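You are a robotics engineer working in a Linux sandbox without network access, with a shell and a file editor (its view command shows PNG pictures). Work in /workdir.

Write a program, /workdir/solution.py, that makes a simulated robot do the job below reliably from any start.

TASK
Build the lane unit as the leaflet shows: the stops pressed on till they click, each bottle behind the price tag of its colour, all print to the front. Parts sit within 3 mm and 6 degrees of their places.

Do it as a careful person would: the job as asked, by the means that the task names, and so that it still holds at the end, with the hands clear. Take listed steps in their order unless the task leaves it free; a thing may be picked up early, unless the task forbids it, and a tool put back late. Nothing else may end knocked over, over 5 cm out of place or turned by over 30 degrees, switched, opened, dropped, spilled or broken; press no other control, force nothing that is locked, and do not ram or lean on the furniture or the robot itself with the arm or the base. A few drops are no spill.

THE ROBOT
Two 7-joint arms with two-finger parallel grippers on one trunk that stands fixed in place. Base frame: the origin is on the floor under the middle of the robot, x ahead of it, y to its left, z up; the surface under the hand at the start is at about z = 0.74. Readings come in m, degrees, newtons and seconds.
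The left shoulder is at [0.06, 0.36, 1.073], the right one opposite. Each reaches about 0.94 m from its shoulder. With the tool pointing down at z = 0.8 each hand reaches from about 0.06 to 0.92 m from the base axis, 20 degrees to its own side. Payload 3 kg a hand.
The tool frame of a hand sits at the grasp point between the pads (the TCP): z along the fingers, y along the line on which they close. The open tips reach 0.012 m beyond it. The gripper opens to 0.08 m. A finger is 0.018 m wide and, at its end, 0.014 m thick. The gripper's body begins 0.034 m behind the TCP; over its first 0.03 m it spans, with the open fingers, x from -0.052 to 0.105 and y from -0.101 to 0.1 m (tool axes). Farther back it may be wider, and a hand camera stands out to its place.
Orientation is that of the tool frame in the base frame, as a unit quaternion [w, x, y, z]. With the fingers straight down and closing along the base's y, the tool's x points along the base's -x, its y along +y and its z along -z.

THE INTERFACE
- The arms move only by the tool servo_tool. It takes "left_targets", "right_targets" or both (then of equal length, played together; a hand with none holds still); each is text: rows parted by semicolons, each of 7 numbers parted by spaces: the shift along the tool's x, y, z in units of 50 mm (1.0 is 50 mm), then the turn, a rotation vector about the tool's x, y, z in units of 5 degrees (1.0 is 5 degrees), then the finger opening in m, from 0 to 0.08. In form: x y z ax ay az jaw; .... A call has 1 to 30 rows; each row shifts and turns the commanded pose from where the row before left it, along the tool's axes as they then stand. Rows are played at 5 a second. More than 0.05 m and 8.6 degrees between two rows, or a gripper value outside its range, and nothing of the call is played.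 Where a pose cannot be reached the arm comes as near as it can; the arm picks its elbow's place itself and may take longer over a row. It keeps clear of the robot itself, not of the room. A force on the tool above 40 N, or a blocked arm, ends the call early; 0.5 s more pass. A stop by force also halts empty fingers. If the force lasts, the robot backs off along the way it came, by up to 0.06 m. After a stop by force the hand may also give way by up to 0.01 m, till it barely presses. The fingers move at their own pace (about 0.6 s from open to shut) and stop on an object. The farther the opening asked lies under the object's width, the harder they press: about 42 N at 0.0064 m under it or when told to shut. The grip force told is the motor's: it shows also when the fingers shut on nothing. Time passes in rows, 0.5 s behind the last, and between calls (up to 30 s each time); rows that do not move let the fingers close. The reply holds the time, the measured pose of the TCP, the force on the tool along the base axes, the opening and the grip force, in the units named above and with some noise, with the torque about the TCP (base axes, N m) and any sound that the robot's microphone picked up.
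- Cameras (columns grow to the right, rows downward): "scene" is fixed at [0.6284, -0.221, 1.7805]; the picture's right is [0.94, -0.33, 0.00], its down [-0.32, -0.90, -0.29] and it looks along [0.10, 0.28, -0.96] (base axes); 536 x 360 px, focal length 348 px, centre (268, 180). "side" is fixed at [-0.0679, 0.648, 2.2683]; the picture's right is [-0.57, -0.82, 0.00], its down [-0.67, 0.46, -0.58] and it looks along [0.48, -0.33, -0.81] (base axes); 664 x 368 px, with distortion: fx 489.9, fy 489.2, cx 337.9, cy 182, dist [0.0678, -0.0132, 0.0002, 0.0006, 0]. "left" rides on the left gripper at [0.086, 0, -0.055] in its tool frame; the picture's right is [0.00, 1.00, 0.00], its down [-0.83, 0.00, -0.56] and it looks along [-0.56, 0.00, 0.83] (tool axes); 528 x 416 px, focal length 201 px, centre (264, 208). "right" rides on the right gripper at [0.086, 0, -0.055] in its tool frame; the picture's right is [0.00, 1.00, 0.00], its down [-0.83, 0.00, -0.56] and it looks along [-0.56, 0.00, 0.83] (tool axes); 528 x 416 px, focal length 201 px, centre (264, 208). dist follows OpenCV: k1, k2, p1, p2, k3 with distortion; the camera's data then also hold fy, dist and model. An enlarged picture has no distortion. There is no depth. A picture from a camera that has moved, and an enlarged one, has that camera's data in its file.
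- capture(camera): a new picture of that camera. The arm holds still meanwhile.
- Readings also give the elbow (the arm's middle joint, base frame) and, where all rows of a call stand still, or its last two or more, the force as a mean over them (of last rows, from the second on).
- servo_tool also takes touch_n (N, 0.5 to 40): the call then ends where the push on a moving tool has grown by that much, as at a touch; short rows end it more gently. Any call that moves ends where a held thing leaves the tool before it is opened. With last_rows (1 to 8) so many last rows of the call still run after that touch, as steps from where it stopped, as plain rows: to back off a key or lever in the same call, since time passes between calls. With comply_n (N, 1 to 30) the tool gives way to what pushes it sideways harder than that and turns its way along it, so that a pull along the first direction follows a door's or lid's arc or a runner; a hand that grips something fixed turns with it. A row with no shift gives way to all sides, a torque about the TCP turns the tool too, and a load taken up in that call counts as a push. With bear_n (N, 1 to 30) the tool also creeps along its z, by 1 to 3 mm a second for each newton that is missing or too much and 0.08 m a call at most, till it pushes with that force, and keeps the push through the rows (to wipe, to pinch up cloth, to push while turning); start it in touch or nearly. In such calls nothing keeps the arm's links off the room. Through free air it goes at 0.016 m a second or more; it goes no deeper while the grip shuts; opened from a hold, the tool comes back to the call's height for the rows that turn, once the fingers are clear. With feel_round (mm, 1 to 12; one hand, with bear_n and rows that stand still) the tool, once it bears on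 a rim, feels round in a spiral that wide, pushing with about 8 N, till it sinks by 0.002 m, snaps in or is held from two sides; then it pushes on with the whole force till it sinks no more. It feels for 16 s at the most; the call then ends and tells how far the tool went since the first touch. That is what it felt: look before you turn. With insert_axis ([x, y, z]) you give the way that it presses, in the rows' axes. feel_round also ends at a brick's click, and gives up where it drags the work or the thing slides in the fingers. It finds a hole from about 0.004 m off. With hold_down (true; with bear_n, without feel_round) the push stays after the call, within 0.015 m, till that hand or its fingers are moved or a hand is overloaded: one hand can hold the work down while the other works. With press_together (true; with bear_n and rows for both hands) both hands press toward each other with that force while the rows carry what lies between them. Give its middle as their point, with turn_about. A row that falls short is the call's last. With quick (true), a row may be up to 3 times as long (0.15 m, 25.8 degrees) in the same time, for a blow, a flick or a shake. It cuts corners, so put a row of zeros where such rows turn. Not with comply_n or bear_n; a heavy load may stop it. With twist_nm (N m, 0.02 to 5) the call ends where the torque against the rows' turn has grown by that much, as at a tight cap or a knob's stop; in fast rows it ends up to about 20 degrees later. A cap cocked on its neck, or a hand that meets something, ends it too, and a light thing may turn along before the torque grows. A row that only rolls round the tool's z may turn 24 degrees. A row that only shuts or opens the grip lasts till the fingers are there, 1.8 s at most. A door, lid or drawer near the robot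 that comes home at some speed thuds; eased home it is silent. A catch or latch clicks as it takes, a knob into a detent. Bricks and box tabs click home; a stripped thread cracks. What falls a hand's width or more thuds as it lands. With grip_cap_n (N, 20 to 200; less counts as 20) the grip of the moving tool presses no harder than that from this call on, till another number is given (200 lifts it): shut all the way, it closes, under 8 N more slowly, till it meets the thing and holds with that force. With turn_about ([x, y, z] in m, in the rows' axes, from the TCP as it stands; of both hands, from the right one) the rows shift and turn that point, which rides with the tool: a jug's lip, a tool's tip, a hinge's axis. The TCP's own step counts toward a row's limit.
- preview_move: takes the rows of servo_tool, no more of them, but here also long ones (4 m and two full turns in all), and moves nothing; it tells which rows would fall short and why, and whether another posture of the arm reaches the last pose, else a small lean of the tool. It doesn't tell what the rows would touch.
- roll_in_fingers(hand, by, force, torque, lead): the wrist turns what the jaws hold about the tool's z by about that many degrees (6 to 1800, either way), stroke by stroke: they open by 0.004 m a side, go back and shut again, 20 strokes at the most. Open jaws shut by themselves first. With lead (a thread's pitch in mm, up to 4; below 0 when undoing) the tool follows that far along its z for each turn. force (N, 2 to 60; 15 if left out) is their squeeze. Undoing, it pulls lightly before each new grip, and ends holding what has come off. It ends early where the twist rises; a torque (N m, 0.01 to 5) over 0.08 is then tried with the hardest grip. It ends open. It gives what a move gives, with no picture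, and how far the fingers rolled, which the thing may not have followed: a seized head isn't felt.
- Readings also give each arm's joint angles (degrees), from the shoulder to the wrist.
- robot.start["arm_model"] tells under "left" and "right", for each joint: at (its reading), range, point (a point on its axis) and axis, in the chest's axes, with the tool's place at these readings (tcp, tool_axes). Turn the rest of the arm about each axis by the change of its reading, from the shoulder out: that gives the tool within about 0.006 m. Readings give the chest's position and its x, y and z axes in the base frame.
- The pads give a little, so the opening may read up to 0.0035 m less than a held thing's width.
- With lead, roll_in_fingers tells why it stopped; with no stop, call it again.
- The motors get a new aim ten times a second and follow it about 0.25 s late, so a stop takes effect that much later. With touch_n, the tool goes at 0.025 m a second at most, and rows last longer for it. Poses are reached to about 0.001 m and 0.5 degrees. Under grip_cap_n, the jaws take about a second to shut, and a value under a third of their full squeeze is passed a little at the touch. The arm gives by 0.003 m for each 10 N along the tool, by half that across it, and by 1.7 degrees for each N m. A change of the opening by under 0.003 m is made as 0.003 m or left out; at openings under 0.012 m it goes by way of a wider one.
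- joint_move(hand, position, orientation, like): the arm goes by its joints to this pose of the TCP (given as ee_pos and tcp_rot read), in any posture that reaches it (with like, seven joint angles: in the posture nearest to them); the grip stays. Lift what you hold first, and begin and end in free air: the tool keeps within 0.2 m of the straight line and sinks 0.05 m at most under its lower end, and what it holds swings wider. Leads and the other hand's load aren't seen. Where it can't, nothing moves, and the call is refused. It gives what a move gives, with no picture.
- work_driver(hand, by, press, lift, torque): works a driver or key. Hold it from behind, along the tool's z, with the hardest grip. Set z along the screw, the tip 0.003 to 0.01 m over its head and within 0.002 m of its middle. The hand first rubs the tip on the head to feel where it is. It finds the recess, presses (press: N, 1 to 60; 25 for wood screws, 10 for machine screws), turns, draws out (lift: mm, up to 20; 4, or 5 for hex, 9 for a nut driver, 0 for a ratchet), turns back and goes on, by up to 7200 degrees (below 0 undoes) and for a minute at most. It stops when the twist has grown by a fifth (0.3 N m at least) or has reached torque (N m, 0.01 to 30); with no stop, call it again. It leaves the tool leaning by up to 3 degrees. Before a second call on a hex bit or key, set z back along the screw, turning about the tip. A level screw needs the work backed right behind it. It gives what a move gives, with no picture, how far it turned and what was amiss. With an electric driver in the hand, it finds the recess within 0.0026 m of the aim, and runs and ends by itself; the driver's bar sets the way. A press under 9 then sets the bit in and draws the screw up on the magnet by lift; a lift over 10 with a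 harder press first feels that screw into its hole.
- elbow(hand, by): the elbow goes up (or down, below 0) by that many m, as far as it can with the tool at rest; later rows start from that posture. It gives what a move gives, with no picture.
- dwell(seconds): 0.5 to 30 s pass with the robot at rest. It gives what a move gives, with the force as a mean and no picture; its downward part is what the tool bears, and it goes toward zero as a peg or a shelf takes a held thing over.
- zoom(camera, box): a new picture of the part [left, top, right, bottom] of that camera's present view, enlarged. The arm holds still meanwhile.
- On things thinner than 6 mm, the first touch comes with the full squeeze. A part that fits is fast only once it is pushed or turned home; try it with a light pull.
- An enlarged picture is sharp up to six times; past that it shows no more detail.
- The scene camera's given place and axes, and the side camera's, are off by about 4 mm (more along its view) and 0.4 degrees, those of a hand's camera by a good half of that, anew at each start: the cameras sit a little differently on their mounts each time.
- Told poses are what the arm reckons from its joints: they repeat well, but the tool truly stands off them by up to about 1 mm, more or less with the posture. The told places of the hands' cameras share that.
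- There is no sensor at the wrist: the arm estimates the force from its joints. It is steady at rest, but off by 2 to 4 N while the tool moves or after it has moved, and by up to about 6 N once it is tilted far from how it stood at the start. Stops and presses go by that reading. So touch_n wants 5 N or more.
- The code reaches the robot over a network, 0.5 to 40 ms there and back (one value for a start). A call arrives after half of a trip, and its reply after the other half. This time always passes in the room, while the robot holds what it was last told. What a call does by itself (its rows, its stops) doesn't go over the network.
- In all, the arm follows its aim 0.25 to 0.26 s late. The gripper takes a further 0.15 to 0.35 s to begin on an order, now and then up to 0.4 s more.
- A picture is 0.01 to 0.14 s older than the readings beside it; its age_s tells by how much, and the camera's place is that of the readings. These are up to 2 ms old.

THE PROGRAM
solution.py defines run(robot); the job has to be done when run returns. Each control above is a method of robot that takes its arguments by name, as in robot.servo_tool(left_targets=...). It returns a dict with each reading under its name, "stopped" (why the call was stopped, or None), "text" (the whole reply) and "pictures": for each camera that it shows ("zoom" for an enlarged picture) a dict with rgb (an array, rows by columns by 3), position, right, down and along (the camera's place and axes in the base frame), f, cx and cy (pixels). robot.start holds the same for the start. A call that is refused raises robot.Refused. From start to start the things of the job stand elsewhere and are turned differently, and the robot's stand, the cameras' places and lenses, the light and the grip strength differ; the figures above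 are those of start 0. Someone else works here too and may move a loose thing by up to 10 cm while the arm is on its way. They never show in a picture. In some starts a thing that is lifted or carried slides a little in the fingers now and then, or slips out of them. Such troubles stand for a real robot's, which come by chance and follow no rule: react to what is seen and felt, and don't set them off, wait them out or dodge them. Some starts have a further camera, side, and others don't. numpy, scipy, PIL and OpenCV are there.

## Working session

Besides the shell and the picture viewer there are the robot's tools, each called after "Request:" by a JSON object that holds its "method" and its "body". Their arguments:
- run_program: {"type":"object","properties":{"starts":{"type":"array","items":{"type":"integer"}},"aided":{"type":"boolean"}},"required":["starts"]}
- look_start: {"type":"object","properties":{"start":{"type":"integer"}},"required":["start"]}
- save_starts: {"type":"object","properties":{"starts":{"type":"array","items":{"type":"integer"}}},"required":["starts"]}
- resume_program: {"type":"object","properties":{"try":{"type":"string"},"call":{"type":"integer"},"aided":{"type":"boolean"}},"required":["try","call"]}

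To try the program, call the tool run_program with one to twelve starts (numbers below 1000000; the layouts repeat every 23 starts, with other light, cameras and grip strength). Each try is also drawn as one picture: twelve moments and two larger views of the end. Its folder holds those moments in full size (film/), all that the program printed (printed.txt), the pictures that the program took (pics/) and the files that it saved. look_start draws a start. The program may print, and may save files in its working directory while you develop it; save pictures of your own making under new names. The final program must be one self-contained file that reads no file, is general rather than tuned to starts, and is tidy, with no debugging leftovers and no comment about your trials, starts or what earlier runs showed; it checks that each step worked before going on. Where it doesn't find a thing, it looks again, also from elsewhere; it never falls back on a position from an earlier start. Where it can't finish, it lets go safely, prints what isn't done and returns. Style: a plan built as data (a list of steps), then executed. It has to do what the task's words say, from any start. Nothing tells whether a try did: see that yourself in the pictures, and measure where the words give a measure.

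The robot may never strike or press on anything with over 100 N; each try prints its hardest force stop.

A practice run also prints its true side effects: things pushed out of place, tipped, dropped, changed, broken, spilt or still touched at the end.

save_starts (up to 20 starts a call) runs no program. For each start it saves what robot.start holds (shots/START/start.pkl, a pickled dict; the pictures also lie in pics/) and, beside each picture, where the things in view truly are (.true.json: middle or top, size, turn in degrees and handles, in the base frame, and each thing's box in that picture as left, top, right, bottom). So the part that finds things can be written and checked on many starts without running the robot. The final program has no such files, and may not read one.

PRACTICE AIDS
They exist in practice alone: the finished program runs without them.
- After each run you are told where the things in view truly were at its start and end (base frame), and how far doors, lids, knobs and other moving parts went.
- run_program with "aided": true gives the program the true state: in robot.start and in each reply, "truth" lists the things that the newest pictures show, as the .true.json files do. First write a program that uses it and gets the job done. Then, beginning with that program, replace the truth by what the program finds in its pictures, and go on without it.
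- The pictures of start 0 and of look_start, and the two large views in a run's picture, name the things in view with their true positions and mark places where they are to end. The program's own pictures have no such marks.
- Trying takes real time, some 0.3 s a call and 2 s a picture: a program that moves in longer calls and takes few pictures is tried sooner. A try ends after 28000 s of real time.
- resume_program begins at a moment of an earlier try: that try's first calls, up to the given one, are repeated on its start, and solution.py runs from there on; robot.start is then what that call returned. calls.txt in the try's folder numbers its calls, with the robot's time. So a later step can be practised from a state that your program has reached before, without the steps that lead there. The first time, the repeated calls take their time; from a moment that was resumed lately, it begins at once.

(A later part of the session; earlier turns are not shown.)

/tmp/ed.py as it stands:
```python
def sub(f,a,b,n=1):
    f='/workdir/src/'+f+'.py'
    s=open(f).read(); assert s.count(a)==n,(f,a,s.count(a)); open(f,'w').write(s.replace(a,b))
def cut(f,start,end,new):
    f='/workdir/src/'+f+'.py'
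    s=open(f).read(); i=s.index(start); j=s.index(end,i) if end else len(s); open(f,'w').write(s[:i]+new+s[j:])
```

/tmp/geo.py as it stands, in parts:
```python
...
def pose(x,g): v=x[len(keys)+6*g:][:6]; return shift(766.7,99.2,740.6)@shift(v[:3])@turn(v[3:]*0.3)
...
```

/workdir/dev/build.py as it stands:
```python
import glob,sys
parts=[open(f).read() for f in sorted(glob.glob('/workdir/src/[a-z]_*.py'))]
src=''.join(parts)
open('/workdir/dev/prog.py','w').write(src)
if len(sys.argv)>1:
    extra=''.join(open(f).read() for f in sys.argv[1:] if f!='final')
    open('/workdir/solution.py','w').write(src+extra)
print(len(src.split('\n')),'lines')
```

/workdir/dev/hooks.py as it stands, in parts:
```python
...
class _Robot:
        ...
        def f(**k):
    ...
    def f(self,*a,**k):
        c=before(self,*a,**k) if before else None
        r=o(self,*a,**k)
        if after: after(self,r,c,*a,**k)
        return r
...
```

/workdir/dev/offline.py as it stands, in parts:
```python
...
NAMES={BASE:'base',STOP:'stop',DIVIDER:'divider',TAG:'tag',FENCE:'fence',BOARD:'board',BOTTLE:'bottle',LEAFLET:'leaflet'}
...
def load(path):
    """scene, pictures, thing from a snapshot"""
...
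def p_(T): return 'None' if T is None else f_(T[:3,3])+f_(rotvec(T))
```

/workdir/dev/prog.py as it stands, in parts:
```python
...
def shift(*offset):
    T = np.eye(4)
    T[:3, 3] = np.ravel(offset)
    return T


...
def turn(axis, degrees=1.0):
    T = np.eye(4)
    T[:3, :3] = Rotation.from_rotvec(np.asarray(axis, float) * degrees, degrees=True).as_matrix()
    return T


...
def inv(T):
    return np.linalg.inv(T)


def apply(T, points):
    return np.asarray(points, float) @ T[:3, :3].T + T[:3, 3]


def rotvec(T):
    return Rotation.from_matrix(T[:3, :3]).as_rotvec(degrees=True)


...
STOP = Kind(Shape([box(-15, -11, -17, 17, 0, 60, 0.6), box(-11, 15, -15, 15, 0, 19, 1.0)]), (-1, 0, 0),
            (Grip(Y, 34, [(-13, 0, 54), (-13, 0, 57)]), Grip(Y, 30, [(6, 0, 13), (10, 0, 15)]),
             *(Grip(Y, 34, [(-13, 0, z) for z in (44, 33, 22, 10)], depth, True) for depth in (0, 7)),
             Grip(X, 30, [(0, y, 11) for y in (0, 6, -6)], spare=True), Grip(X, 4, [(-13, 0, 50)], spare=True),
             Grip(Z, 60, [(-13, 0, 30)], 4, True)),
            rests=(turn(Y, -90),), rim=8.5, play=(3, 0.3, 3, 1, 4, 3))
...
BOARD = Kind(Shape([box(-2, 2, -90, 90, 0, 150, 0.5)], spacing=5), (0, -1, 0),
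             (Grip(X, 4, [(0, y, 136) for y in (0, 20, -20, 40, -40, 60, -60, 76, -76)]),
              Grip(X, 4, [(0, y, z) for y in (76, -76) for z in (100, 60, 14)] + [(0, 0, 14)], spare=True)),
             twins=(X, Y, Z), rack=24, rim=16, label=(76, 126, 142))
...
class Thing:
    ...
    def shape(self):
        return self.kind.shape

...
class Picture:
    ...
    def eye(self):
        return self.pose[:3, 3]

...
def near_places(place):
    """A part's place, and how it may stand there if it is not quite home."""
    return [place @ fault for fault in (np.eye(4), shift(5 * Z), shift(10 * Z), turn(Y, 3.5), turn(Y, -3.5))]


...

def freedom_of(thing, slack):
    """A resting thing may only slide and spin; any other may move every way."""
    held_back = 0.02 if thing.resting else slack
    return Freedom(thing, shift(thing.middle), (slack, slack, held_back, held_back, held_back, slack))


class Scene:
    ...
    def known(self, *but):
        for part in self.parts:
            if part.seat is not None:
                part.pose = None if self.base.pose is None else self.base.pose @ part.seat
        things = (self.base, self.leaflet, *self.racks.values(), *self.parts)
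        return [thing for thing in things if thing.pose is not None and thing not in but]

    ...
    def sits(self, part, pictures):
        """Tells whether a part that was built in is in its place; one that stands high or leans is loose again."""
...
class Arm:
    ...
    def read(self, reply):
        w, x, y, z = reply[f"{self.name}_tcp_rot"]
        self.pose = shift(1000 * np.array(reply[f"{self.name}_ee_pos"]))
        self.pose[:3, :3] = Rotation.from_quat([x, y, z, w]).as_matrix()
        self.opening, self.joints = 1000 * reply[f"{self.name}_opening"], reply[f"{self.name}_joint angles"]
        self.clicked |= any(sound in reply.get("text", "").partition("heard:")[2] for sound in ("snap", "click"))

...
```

View /tmp/m.png

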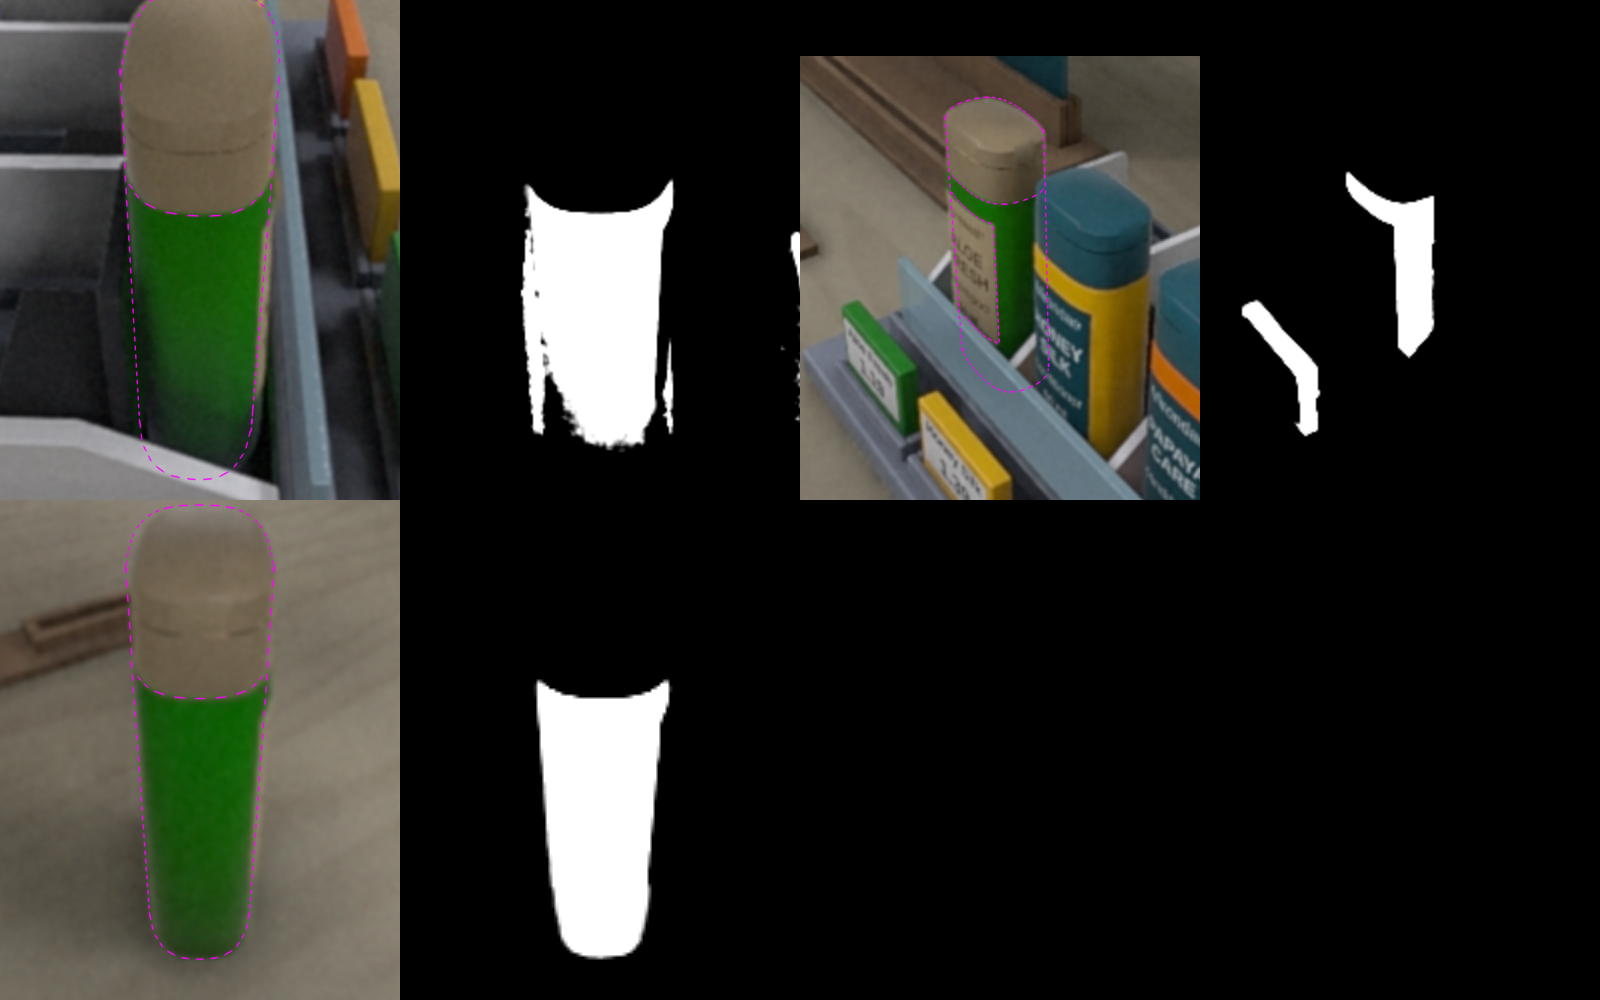

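```bash
cd /workdir && dev/lg 018_start17 116 134 | cut -c1-210; grep -h 'sits \(divider\|tag\|fence\)' runs/018*/log.txt | grep -v 'tilt [01]$' | cut -c1-170
```

```text
[116]     l t=170.0 8  (778.1 185.0 843.3) F (0.8 -0.1 -0.8) op 3.9 
[117]     l t=171.7 6 {'touch_n': 8} (777.3 183.3 817.4) F (-0.4 -0.1 -0.6) op 3.9 
[117]   felt False part on base (12.5 83.5 39.7)(-0.2 0.3 -0.1) from (13.6 85.4 65.6)(0.1 -0.1 0.3)
[120] register True sup 0.79 e 0.80 len 18.1 (765.0 99.7 739.6)(-0.0 0.0 -0.1) ['(-0.73 -0.01 -0.88 -0.07 -0.13 -0.06)'] TRUTH d(0.0 -0.3 -0.4) yaw -90.0 tilt 0
[120] in_hand divider/white sup 0.69 e 0.86 len 5.7 slid (0.8 -0.0 -0.5)(-0.0 0.0 0.1) on base (11.6 83.6 40.4)(-0.3 0.3 -0.2) 
[121]     l t=174.5 1  (778.7 183.8 817.7) F (-1.2 0.1 -0.9) op 3.9 
[122]     l t=175.4 2 {'touch_n': 8} (778.8 183.8 810.1) F (-0.9 0.4 -2.0) op 3.9 
[122]   felt False part on base (12.9 84.2 32.9)(0.1 -0.1 0.3) from (12.8 84.2 40.5)(0.1 -0.1 -0.2)
[123]     l t=176.2 1  (779.3 183.4 810.2) F (-1.1 0.4 -1.5) op 3.9 
[124]     l t=177.7 1  (779.6 183.6 810.4) F (-0.9 -0.1 -1.2) op 3.9 
[125]     l t=178.4 1  (779.6 183.3 810.6) F (-0.4 -0.3 -1.3) op 3.9 
[126]     l t=179.1 1  (779.5 183.1 810.4) F (-0.6 -0.3 -1.2) op 3.9 
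[127]     l t=179.8 1  (779.3 183.2 810.4) F (-0.5 0.1 -1.2) op 3.9 
[128]     l t=180.6 1  (778.6 184.0 810.1) F (-0.1 0.7 -1.1) op 3.9 
[129]     l t=181.3 1  (779.3 183.6 810.2) F (0.2 0.8 -0.4) op 3.9 
[130]     l t=183.1 5 {'touch_n': 6} (779.1 183.6 791.6) F (-0.3 -0.1 0.1) op 3.9 stopped in row 5 (left hand): TOUCH
[130]   felt True part on base (13.2 84.0 14.4)(0.1 -0.1 -0.2) from (13.4 84.0 33.0)(0.1 -0.1 -0.2)
[131]     l t=184.2 1  (779.1 183.6 791.5) F (-0.2 -0.2 -0.5) op 12.1 
[132]     l t=185.9 6  (779.2 183.9 860.4) F (-0.2 1.1 -1.7) op 12.1 
[134] register True sup 0.82 e 0.82 len 18.0 (765.1 99.6 739.6)(-0.0 0.0 -0.1) ['(-0.68 -0.05 -0.84 -0.05 -0.15 -0.04)'] TRUTH d(0.1 -0.4 -0.4) yaw -90.0 tilt 0
[134] sits divider/white True sup 0.22 e 0.46 len 7.4 ->  (12.3 83.5 15.3)(-1.3 -1.5 -0.9) TRUTH d(-0.9 -1.4 0.9) yaw -90.0 tilt 5
[134] ===== middle left divider 475s
[134] ROUTE divider/white left 1 (0 0 38) w4 lean0 r524 q-3 -> lean0 r671 q18 final 0s
[134] sits divider/white True sup 0.22 e 0.46 len 7.4 ->  (12.3 83.5 15.3)(-1.3 -1.5 -0.9) TRUTH d(-0.9 -1.4 0.9) yaw -90.0 tilt 5
```

```bash
cd /workdir && cat > /tmp/e11.py <<'E'
exec(open('/tmp/ed.py').read())
cut('d_scene','    return [place @ fault for fault','def freedom_of','''    faults = [np.eye(4), shift(5 * Z), shift(10 * Z), *(turn(axis, 3.5) for axis in (X, -X, Y, -Y))]
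    return [place @ fault for fault in faults]


def in_place(part, place):
    if part.pose is None or np.any(np.abs(apply(part.pose - place, part.shape.middle)) > (4, 3, 3)):
        return False
    fault = rotvec(inv(place) @ part.pose)
    return np.hypot(*fault[:2]) < (1.5 if part.kind is BOARD else 3.5) and abs(fault[2]) < 5


''')
E
python3 /tmp/e11.py; python3 dev/build.py dev/hooks.py dev/drops.py
cat > /tmp/t21.py <<'E'
import sys; sys.path.insert(0,'/workdir/dev')
from offline import *
import glob
from multiprocessing import Pool
def job(f):
    S,pics,t=load(f); S.known(); out=[]
    for p in S.parts:
        if p.seat is not None and p.kind is not STOP:
            seat=p.seat; r=S.sits(p,pics); out.append((NAMES[p.kind],p is t,r,f.split('/',3)[3],p_(None if p.pose is None else inv(S.base.pose@seat)@p.pose))); p.seat=seat; S.known()
    return out
if __name__=='__main__':
    fs={f.rsplit('_',1)[0]:f for f in glob.glob(f'/workdir/runs/018*/s*_sits*.pkl')}
    R=[x for r in Pool(2).map(job,sorted(fs.values()),2) for x in r]
    for key in sorted({x[:2] for x in R}):
        r=[x for x in R if x[:2]==key]; print(key,len(r),sum(x[2] for x in r))
        for x in r:
            if not x[2]: print('     ',x[3],x[4])
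E
time OMP_NUM_THREADS=1 OPENBLAS_NUM_THREADS=1 python3 /tmp/t21.py
```

```text
1967 lines
('board', False) 2 2
('board', True) 8 4
      018_start11/s499_sits0.pkl (0.2 0.0 -0.1)(-0.2 -2.9 -0.1)
      018_start11/s541_sits0.pkl (-0.5 -0.4 -0.2)(0.1 3.0 0.1)
      018_start15/s504_sits0.pkl (-0.2 0.0 0.3)(0.0 2.9 0.2)
      018_start18/s561_sits0.pkl (0.5 0.3 0.5)(0.1 2.5 0.2)
('bottle', False) 42 38
      018_start15/s504_sits0.pkl (-2.5 -7.2 1.1)(-4.0 1.9 -3.5)
      018_start18/s561_sits0.pkl (1.2 0.2 0.1)(-0.4 -0.3 -179.8)
      018_start18/s599_sits0.pkl (1.5 1.3 0.1)(-0.5 1.3 -178.5)
      018_start18/s607_sits11.pkl (0.6 1.5 1.6)(0.6 -1.0 175.9)
('bottle', True) 15 14
      018_start18/s521_sits3.pkl (-0.0 -0.7 0.5)(1.8 1.0 179.1)
('divider', False) 285 278
      018_start17/s164_sits12.pkl (0.2 -0.0 0.5)(-4.5 -0.1 -0.0)
      018_start17/s193_sits14.pkl (-0.1 -0.6 0.6)(-4.4 -0.1 0.2)
      018_start17/s253_sits5.pkl (0.3 -0.1 0.2)(-4.6 0.1 0.1)
      018_start17/s313_sits7.pkl (2.2 -2.7 -1.9)(-5.5 -1.1 1.1)
      018_start17/s412_sits1.pkl (0.3 0.0 0.3)(-5.5 0.1 -0.1)
      018_start17/s436_sits3.pkl (0.3 -0.3 0.4)(-5.5 0.0 0.1)
      018_start17/s467_sits2.pkl (0.4 -0.1 0.1)(-5.4 -0.3 0.3)
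('divider', True) 37 36
      018_start17/s134_sits11.pkl (0.4 -0.2 0.4)(-4.8 0.1 -0.1)
('fence', False) 24 24
('fence', True) 8 8
('tag', False) 121 119
      018_start11/s425_sits4.pkl (-1.6 4.8 2.3)(0.6 -0.3 0.7)
      018_start18/s561_sits0.pkl (0.1 0.7 -0.7)(-0.2 0.1 -179.7)
('tag', True) 26 26
real	1m24.849s
user	2m44.989s
sys	0m0.996s
```

```bash
cd /workdir; ls; wc -l src/*; cat src/a_geom.py src/b_parts.py
```

```text
dev
pics
runs
shots
solution.py
src
start0
  202 src/a_geom.py
  201 src/b_parts.py
  274 src/c_vision.py
  243 src/d_scene.py
  180 src/e_arm.py
  373 src/f_plan.py
  419 src/g_cell.py
   74 src/h_steps.py
 1966 total
import heapq
from collections import Counter
from contextlib import suppress
from dataclasses import dataclass, field, replace
from functools import cached_property, lru_cache
from itertools import islice, product

import cv2
import numpy as np
from scipy.spatial.transform import Rotation

# Lengths are in mm and angles in degrees; poses are 4 x 4 matrices in the robot's base frame.
X, Y, Z = np.eye(3)


# ---------------------------------------------------------------- poses

def unit(v):
    return v / np.maximum(np.linalg.norm(v, axis=-1, keepdims=True), 1e-12)


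def shift(*offset):
    T = np.eye(4)
    T[:3, 3] = np.ravel(offset)
    return T


def raised(pose, height):
    return shift(0, 0, height) @ pose


def turn(axis, degrees=1.0):
    T = np.eye(4)
    T[:3, :3] = Rotation.from_rotvec(np.asarray(axis, float) * degrees, degrees=True).as_matrix()
    return T


def turn_about(point, rotvec):
    return shift(point) @ turn(rotvec) @ shift(-np.asarray(point, float))


def inv(T):
    return np.linalg.inv(T)


def apply(T, points):
    return np.asarray(points, float) @ T[:3, :3].T + T[:3, 3]


def rotvec(T):
    return Rotation.from_matrix(T[:3, :3]).as_rotvec(degrees=True)


def angle(A, B):
    return np.linalg.norm(rotvec(inv(A) @ B))


def distance(A, B):
    return np.linalg.norm(A[:3, 3] - B[:3, 3])


def between(A, B, part):
    return shift(part * (B[:3, 3] - A[:3, 3])) @ A @ turn(rotvec(inv(A) @ B), part)


def along(path, step, swing):
    """The poses of a path after the first, with so many between them that no step is longer or turns further."""
    poses = []
    for start, goal in zip(path, path[1:]):
        count = int(max(distance(start, goal) / step, angle(start, goal) / swing)) + 1
        poses += [between(start, goal, (k + 1) / count) for k in range(count)]
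    return poses


def levelled(T):
    """The same pose turned the least way that makes one of its axes upright."""
    axis = T[:3, np.abs(T[2, :3]).argmax()]
    tilt = np.cross(axis * np.sign(axis[2]), Z)
    return turn_about(T[:3, 3], unit(tilt) * np.degrees(np.arcsin(np.linalg.norm(tilt)))) @ T


def distinct(poses, count):
    """The first few poses that differ clearly from one another."""
    kept = []
    for pose in poses:
        if all(angle(pose, other) > 25 or distance(pose, other) > 15 for other in kept):
            kept.append(pose)
        if len(kept) == count:
            break
    return kept


# ---------------------------------------------------------------- shapes

class Solid:
    """A convex outline drawn out along one axis, with its edges rounded."""

    def __init__(self, outline, low, high, axis=2, radius=0.0, smooth=False):
        a, b, c = np.roll(np.eye(3), -axis - 1, axis=0)
        ring = np.array([u * a + v * b for u, v in outline])
        sides = np.cross(unit(np.roll(ring, -1, axis=0) - ring), c)
        if np.sum(sides * (ring - ring.mean(0))) < 0:
            sides = -sides
        self.corners = np.vstack([ring + low * c, ring + high * c])
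        self.normals = np.vstack([sides, -c, c])
        self.offsets = (self.corners @ self.normals.T).max(0)
        self.edges, self.triangles = [], []
        for i, (p, q) in enumerate(zip(ring, np.roll(ring, -1, axis=0))):
            p0, q0, m0, p1, q1, m1 = (point + level * c for level in (low, high) for point in (p, q, ring.mean(0)))
            self.edges += [(p0, q0, sides[i], -c, radius), (p1, q1, sides[i], c, radius),
                           (p0, p1, sides[i], sides[i - 1], 0.0 if smooth else radius)]
            self.triangles += [(p0, q0, q1, sides[i]), (p0, q1, p1, sides[i]), (p0, q0, m0, -c), (p1, q1, m1, c)]


def box(x0, x1, y0, y1, z0, z1, radius=0.0):
    return Solid([(x0, y0), (x1, y0), (x1, y1), (x0, y1)], z0, z1, 2, radius)


class Shape:
    """Solids that move as one, with points spread along their free edges and along printed borders.

    A border is given by its ends, the normal of its face and the direction in which the body's colour ends.
    """

    def __init__(self, solids, borders=(), spacing=3.0):
        self.solids = solids
        self.normals = np.vstack([s.normals for s in solids])
        self.offsets = np.concatenate([s.offsets for s in solids])
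        self.first = np.cumsum([0] + [len(s.offsets) for s in solids[:-1]])
        self.corners = np.vstack([s.corners for s in solids])
        self.low, self.high = self.corners.min(0), self.corners.max(0)
        self.middle = (self.low + self.high) / 2
        self.extent = np.linalg.norm(self.high - self.middle)
        lines = [(*edge, k, False) for k, solid in enumerate(solids) for edge in solid.edges]
        rows = []
        for p, q, na, nb, radius, owner, printed in lines + [(*border, 0.0, 0, True) for border in borders]:
            length = np.linalg.norm(q - p)
            count = max(1, round(length / spacing))
            for t in (np.arange(count) + 0.5) / count:
                rows.append([*(p + t * (q - p)), *(q - p) / length, *na, *nb, radius, length / count, owner, printed])
        rows = np.array(rows)
        self.wire = rows[:, :3]
        gaps = self.gaps(self.wire)
        gaps[np.arange(len(rows)), rows[:, 14].astype(int)] = np.inf
        rows = rows[(gaps.min(1) > 0.3) | (rows[:, 15] > 0)]
        self.points, self.tangents, self.face_a, self.face_b = np.split(rows[:, :12], 4, axis=1)
        self.radius, self.span = rows[:, 12], rows[:, 13]
        self.owner, self.printed = rows[:, 14].astype(int), rows[:, 15] > 0

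    @cached_property
    def skin(self):
        """Points strewn over the surface, and their normals."""
        triangles, random = np.vstack([s.triangles for s in self.solids]), np.random.default_rng(0)
        areas = np.linalg.norm(np.cross(triangles[:, 1] - triangles[:, 0], triangles[:, 2] - triangles[:, 0]), axis=1)
        triangles = random.choice(triangles, 1500, p=areas / areas.sum())
        points = np.einsum("nk,nkd->nd", random.dirichlet([1, 1, 1], len(triangles)), triangles[:, :3])
        free = self.gaps(points + 0.5 * triangles[:, 3]).min(1) > 0
        return points[free], triangles[free, 3]

    def gaps(self, points):
        """How far each point lies outside each solid (below 0: inside)."""
        return np.maximum.reduceat(points @ self.normals.T - self.offsets, self.first, axis=1)

    def hides(self, eye, points, grow=0.0):
        """Which solids the sight lines from the eye to the points pass through."""
        start = self.normals @ eye - self.offsets - grow
        rate = (points - eye) @ self.normals.T
        rate[np.abs(rate) < 1e-9] = 1e-9
        t = -start / rate
        enter = np.maximum.reduceat(np.where(rate < 0, t, 0.0), self.first, axis=1)
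        leave = np.minimum.reduceat(np.where(rate > 0, t, 1.0), self.first, axis=1)
        return np.maximum(enter, 0.0) < np.minimum(leave, 1.0)

    def nearest(self, points, limit):
        """The least gap between the shape and any of the points, if it is under the limit."""
        points = points[np.all((points > self.low - limit) & (points < self.high + limit), axis=1)]
        return min(limit, self.gaps(points).min()) if len(points) else limit

    def contour(self, eye):
        """The visible silhouettes and borders: indices, points and outward normals."""
        a, b, radius = self.face_a, self.face_b, self.radius[:, None]
        core = self.points - radius * (a + b) / (1 + np.sum(a * b, axis=1, keepdims=True))
        sight = unit(core - eye)
        slant_a, slant_b = np.sum(a * sight, axis=1), np.sum(b * sight, axis=1)
        index = np.flatnonzero(np.where(self.printed, slant_a < -0.25, slant_a * slant_b < 0))
        normals = unit(np.cross(self.tangents[index], sight[index]))
        normals *= np.sign(np.sum(normals * (a * ~self.printed[:, None] + b)[index], axis=1, keepdims=True))
        points = core[index] + radius[index] * normals
        hidden = self.hides(eye, points + 0.3 * a[index] * self.printed[index, None])
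        hidden[np.arange(len(index)), self.owner[index]] = False
        free = ~hidden.any(axis=1)
        return index[free], points[free], normals[free]


def clearance(shape, pose, obstacles, limit=20.0):
    """The least gap between a shape and the obstacles, if it is under the limit."""
    for other, at in obstacles:
        T = inv(at) @ pose
        corners = apply(T, shape.corners)
        if np.all(corners.min(0) < other.high + limit) and np.all(corners.max(0) > other.low - limit):
            limit = shape.nearest(apply(inv(T), other.wire), other.nearest(apply(T, shape.wire), limit))
    return limit


# ---------------------------------------------------------------- the kit
# Each part has its origin in the middle of its foot; x points to its back, y to its left.

TABLE = 740.0
FLOOR = 14.0                 # of the base, over the table
RACK_FLOOR = 6.0
LANES = {"left": 56.0, "middle": 0.0, "right": -56.0}
SLOTS = {"left": 84.0, "middle left": 28.0, "middle right": -28.0, "right": -84.0}


def pocket(x, y, depth, width, bottom, top, wall=3):
    x0, x1, y0, y1 = x - depth / 2, x + depth / 2, y - width / 2, y + width / 2
    return [box(*sides, bottom, top, 0.55) for sides in (
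        (x0 - wall, x0, y0 - wall, y1 + wall), (x1, x1 + wall, y0 - wall, y1 + wall),
        (x0, x1, y0 - wall, y0), (x0, x1, y1, y1 + wall))]


def base_shape():
    solids = [box(-70, 70, -95, 95, 0, 1.1), box(-79, 79, -105, 105, 1.1, FLOOR, 1.0),
              *pocket(-41, 0, 5, 181, FLOOR, 24), *pocket(67.5, 0, 5, 181, FLOOR, 30)]
    for y in LANES.values():
        solids += [*pocket(-67, y, 8, 45, FLOOR, 22), box(5.6, 15.6, y - 5, y + 5, FLOOR, 22.5, 1.7)]
    for y, side in product(SLOTS.values(), (-4, 4)):
        solids.append(box(-35.5, 62, y + side - 1.5, y + side + 1.5, FLOOR, 24, 0.55))
    return Shape(solids, spacing=5)


def label_borders(front, low, high):
    """The borders of a label that runs along these points of a front face, from right to left."""
    pieces = [(p, q, unit(np.cross(Z, q - p))) for p, q in zip(front, front[1:])]
    borders = [(p + z * Z, q + z * Z, face, inward) for p, q, face in pieces for z, inward in ((low, Z), (high, -Z))]
    for end, inner, face in (pieces[0], (pieces[-1][1], pieces[-1][0], pieces[-1][2])):
        borders.append((end + low * Z, end + high * Z, face, unit(inner - end)))
    return borders


def bottle_shape():
    turns = (np.arange(24) + 0.5) * np.pi / 12
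    ring = np.stack([np.cos(turns), np.sin(turns)], axis=1)
    oval = ring / np.sum(np.abs(ring) ** 2.8, axis=1, keepdims=True) ** (1 / 2.8) * [13, 19]
    body, cap = Solid(oval, 0, 82, radius=2.5, smooth=True), Solid(0.99 * oval, 82, 102, radius=2.5, smooth=True)
    front = [np.array([-13 * (1 - abs(y / 19) ** 2.8) ** (1 / 2.8), y, 0]) for y in np.linspace(-15, 15, 7)]
    neck = [(p, q, side, Z) for p, q, side, _, _ in body.edges[1::3]]
    return Shape([body, cap], label_borders(front, 23.6, 73.8) + neck)


@dataclass
class Grip:
    axis: np.ndarray         # along which the jaws close
    width: float
    points: list             # the best first
    depth: float = 0.0       # how far beyond the TCP the points lie
    spare: bool = False      # only for a part that has fallen


@dataclass(eq=False)
class Kind:
    shape: Shape
    contrast: tuple = (0, 0, 0)      # how it differs from its surroundings in lightness, red and blue
    grips: tuple = ()
    rests: tuple = ()        # turns from upright in which it may also come
    twins: tuple = ()        # axes of the half turns that leave its outline as it is
    rack: float = 0.0        # depth of the holder in which it comes
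    rim: float = 0.0         # height of the walls that it passes on the way into its place
    play: tuple = (3, 0.15, 3, 0.3, 4, 0.3)      # how far it may be off between the pads, in the tool's axes
    label: tuple = (0, 0, 0)         # half width, bottom and top of the print on its front
    cap: float = np.inf      # the height above which it has another colour

    def plain(self, turned=np.eye(4)):
        """Which points of the skin, turned so, have the part's own colour."""
        (points, normals), (half, low, high) = self.shape.skin, self.label
        _, y, z = apply(turned, points).T
        return (z < self.cap) & ~((normals @ turned[0, :3] < -0.5) & (np.abs(y) < half) & (z > low) & (z < high))

    @cached_property
    def holder(self):
        x, y, _ = self.shape.high
        floor = box(-x - 14, x + 14, -y - 22, y + 22, -RACK_FLOOR, 0)
        return Kind(Shape([floor, *pocket(0, 0, 2 * x + 1, 2 * y + 1, 0, self.rack, 4)], spacing=5))


BASE = Kind(base_shape(), (1, 0, 3))
LEAFLET = Kind(Shape([Solid([(0, 0), (0, 4), (268, 159), (268, 155)], -220, 220, axis=1)], spacing=8), (1, 0, 2))
STOP = Kind(Shape([box(-15, -11, -17, 17, 0, 60, 0.6), box(-11, 15, -15, 15, 0, 19, 1.0)]), (-1, 0, 0),
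            (Grip(Y, 34, [(-13, 0, 54), (-13, 0, 57)]), Grip(Y, 30, [(6, 0, 13), (10, 0, 15)]),
             *(Grip(Y, 34, [(-13, 0, z) for z in (44, 33, 22, 10)], depth, True) for depth in (0, 7)),
             Grip(X, 30, [(0, y, 11) for y in (0, 6, -6)], spare=True), Grip(X, 4, [(-13, 0, 50)], spare=True),
             Grip(Z, 60, [(-13, 0, 30)], 4, True)),
            rests=(turn(Y, -90),), rim=8.5, play=(3, 0.3, 3, 1, 4, 3))
DIVIDER = Kind(Shape([Solid([(0, -48), (0, 48), (48, 48), (48, -14), (22, -48)], -2, 2, axis=1, radius=0.5)]),
               (1, 0, 2),
               (Grip(Y, 4, [(x, 0, z) for x in (0, 12, 24, 36) for z in (38, 43)] + [(-29, 0, 28), (-33, 0, 26)]),
                Grip(Y, 4, [(38, 0, 24), (-36, 0, 12), (0, 0, 10), (36, 0, 10)], spare=True),
                *(Grip(Z, 48, [(x, 0, 24) for x in (16, 36, -4)], depth, True) for depth in (7, 11.5))),
               rack=10, rim=16)
TAG = Kind(Shape([box(-3.5, 3.5, -22, 22, 0, 34, 1.0)],
                 label_borders(np.outer([-19.6, 19.6], Y) - 3.5 * X, 10.4, 30.4)), (0, 0, 0),
           (Grip(X, 7, [(0, 0, 26), (0, 0, 29), (0, 0, 32)]), Grip(Y, 44, [(0, 0, 24), (0, 0, 28)]),
            Grip(X, 7, [(0, 0, 7), (0, 14, 17), (0, -14, 17)], spare=True), Grip(Z, 34, [(0, 0, 17)], 10, True),
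            *(Grip(Y, 44, [(0, 0, 17)], depth, True) for depth in (10, 14))),
           twins=(X, Y, Z), rack=8, rim=8, play=(3, 0.2, 3, 0.5, 4, 1), label=(19, 10.5, 30))
FENCE = Kind(Shape([box(-2, 2, -90, 90, 0, 36, 0.5)]), (1, -2, 2),
             (Grip(X, 4, [(0, 0, 28), (0, 0, 31), (0, 0, 34), (0, -79, 31), (0, 79, 31)]),
              Grip(X, 4, [(0, y, z) for y in (40, -40, 78, -78) for z in (27, 10)], spare=True),
              *(Grip(Z, 36, [(0, y, 18) for y in (45, -45, 0, 75, -75)], depth, True) for depth in (7, 11.5))),
             twins=(X, Y, Z), rack=12, rim=10)
BOARD = Kind(Shape([box(-2, 2, -90, 90, 0, 150, 0.5)], spacing=5), (0, -1, 0),
             (Grip(X, 4, [(0, y, 136) for y in (0, 20, -20, 40, -40, 60, -60, 76, -76)]),
              Grip(X, 4, [(0, y, z) for y in (76, -76) for z in (100, 60, 14)] + [(0, 0, 14)], spare=True)),
             twins=(X, Y, Z), rack=24, rim=16, label=(76, 126, 142))
BOTTLE = Kind(bottle_shape(), (0, 0, 0),
              tuple(Grip(axis, width, [(0, 0, z) for z in heights], depth, spare)
                    for axis, width in ((Y, 38), (X, 26))
                    for heights, depth, spare in (([90], 0, False), ([93], 7.5, False), ([93], 12.5, True),
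                                                  ([70, 50, 30, 12], 4, True), ([70, 50, 30, 12], 9, True))),
              twins=(X, Y, Z), rim=60, play=(3, 0.5, 3, 2, 4, 6), label=(13, 25, 72), cap=82)

# Bounds on log lightness, log red/green and log blue/green, each against the table top.
COLOURS = {
    "table": ((-0.7, 0.6), (-0.1, 0.1), (-0.2, 0.07)),
    "slate": ((-1.0, 0.45), (-0.24, 0.02), (0.15, 0.8)),
    "black": ((-9.0, -0.5), (-0.4, 0.1), (0.02, 0.8)),
    "white": ((-0.2, 9.0), (-0.15, 0.08), (0.06, 0.35)),
    "pale blue": ((-0.7, 9.0), (-0.55, -0.15), (0.08, 0.7)),
    "teal": ((-9.0, 0.3), (-9.0, -0.45), (-0.15, 9.0)),
    "green": ((-9.0, 0.5), (-9.0, -0.28), (-9.0, -0.28)),
    "yellow": ((-3.0, 9.0), (-0.08, 0.38), (-9.0, -0.48)),
    "orange": ((-3.0, 9.0), (0.36, 9.0), (-9.0, -0.3)),
}


@dataclass(eq=False)
class Thing:
    kind: Kind
    colour: str
    pose: np.ndarray = None      # None while it is not known where it is
    was: np.ndarray = None       # its last pose before it was lost
    seat: np.ndarray = None      # its pose on the base, once it is built in
    sunk: float = 0.0            # how much of its foot a rack hides
    faced: bool = False          # whether it is known which way round its print is

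    @property
    def shape(self):
        return self.kind.shape

    @property
    def middle(self):
        return apply(self.pose, self.shape.middle)

    @property
    def corners(self):
        return apply(self.pose, self.shape.corners)

    @property
    def loose(self):
        return bool(self.kind.grips) and self.seat is None and not self.sunk

    @property
    def resting(self):
        """Whether it stands in its rack or lies flat on the table."""
        height = self.corners[:, 2].min() - TABLE
        return angle(self.pose, levelled(self.pose)) < 0.5 and min(abs(height), abs(height - RACK_FLOOR)) < 0.5

    def lose(self):
        self.was = self.was if self.pose is None else self.pose
        self.pose, self.seat, self.sunk, self.faced = None, None, 0.0, False


def bodies(things):
    return [(thing.shape, thing.pose) for thing in things]


# ---------------------------------------------------------------- the hand, in the tool frame

@lru_cache(maxsize=None)
def hand_shape(opening):
    solids = [Solid([(-34, -18), (-34, 18), (-60, 22), (-60, -22)], -101, 101, axis=1),
              Solid([(-60, -22), (-60, 22), (-90, 32), (-110, 32), (-110, -32), (-90, -32)], -101, 101, axis=1),
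              box(-52, -22, -22, 22, -86, -42), box(76, 108, -15, 15, -82, -47),
              Solid([(-100, 22), (-80, 22), (-62, 80), (-82, 90)], -10, 10, axis=1),
              Solid([(48 * np.cos(a), 48 * np.sin(a)) for a in np.arange(8) * np.pi / 4], -270, -110)]
    for side in (-1, 1):
        for outline, half in (([(0, 12), (14, 12), (15, -6), (0, -6)], 9),
                              ([(0, -6), (15, -6), (26, -24), (26, -34), (0, -34)], 10.5)):
            solids.append(Solid([(side * (opening / 2 + y), z) for y, z in outline], -half, half, axis=0))
    return Shape(solids, spacing=4)


def finger_lines(opening):
    """Points on the edges of pads and palm, with their directions and the side that is lighter."""
    lines = [(np.array([17, -40, -35.04]), np.array([17, 40, -35.04]), 0 * Z, 16)]
    for side, (start, end, light) in product((-1, 1), (
            ((8.96, 9.49, -4), (8.96, 9.49, 8), Y), ((7.5, 3, 11.02), (7.5, 8.5, 11.02), Z),
            ((-8.75, 1.5, -5.23), (-8.75, 6.5, -5.23), -Z), ((-7, 8.02, -5.8), (7, 8.05, -5.8), Y))):
        mirror = np.array([1, side, 1])
        lines.append(((start + opening / 2 * Y) * mirror, (end + opening / 2 * Y) * mirror, light * mirror, 8))
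    rows = [[*point, *unit(end - start), *light]
            for start, end, light, count in lines for point in np.linspace(start, end, count)]
    return np.split(np.array(rows), 3, axis=1)
```

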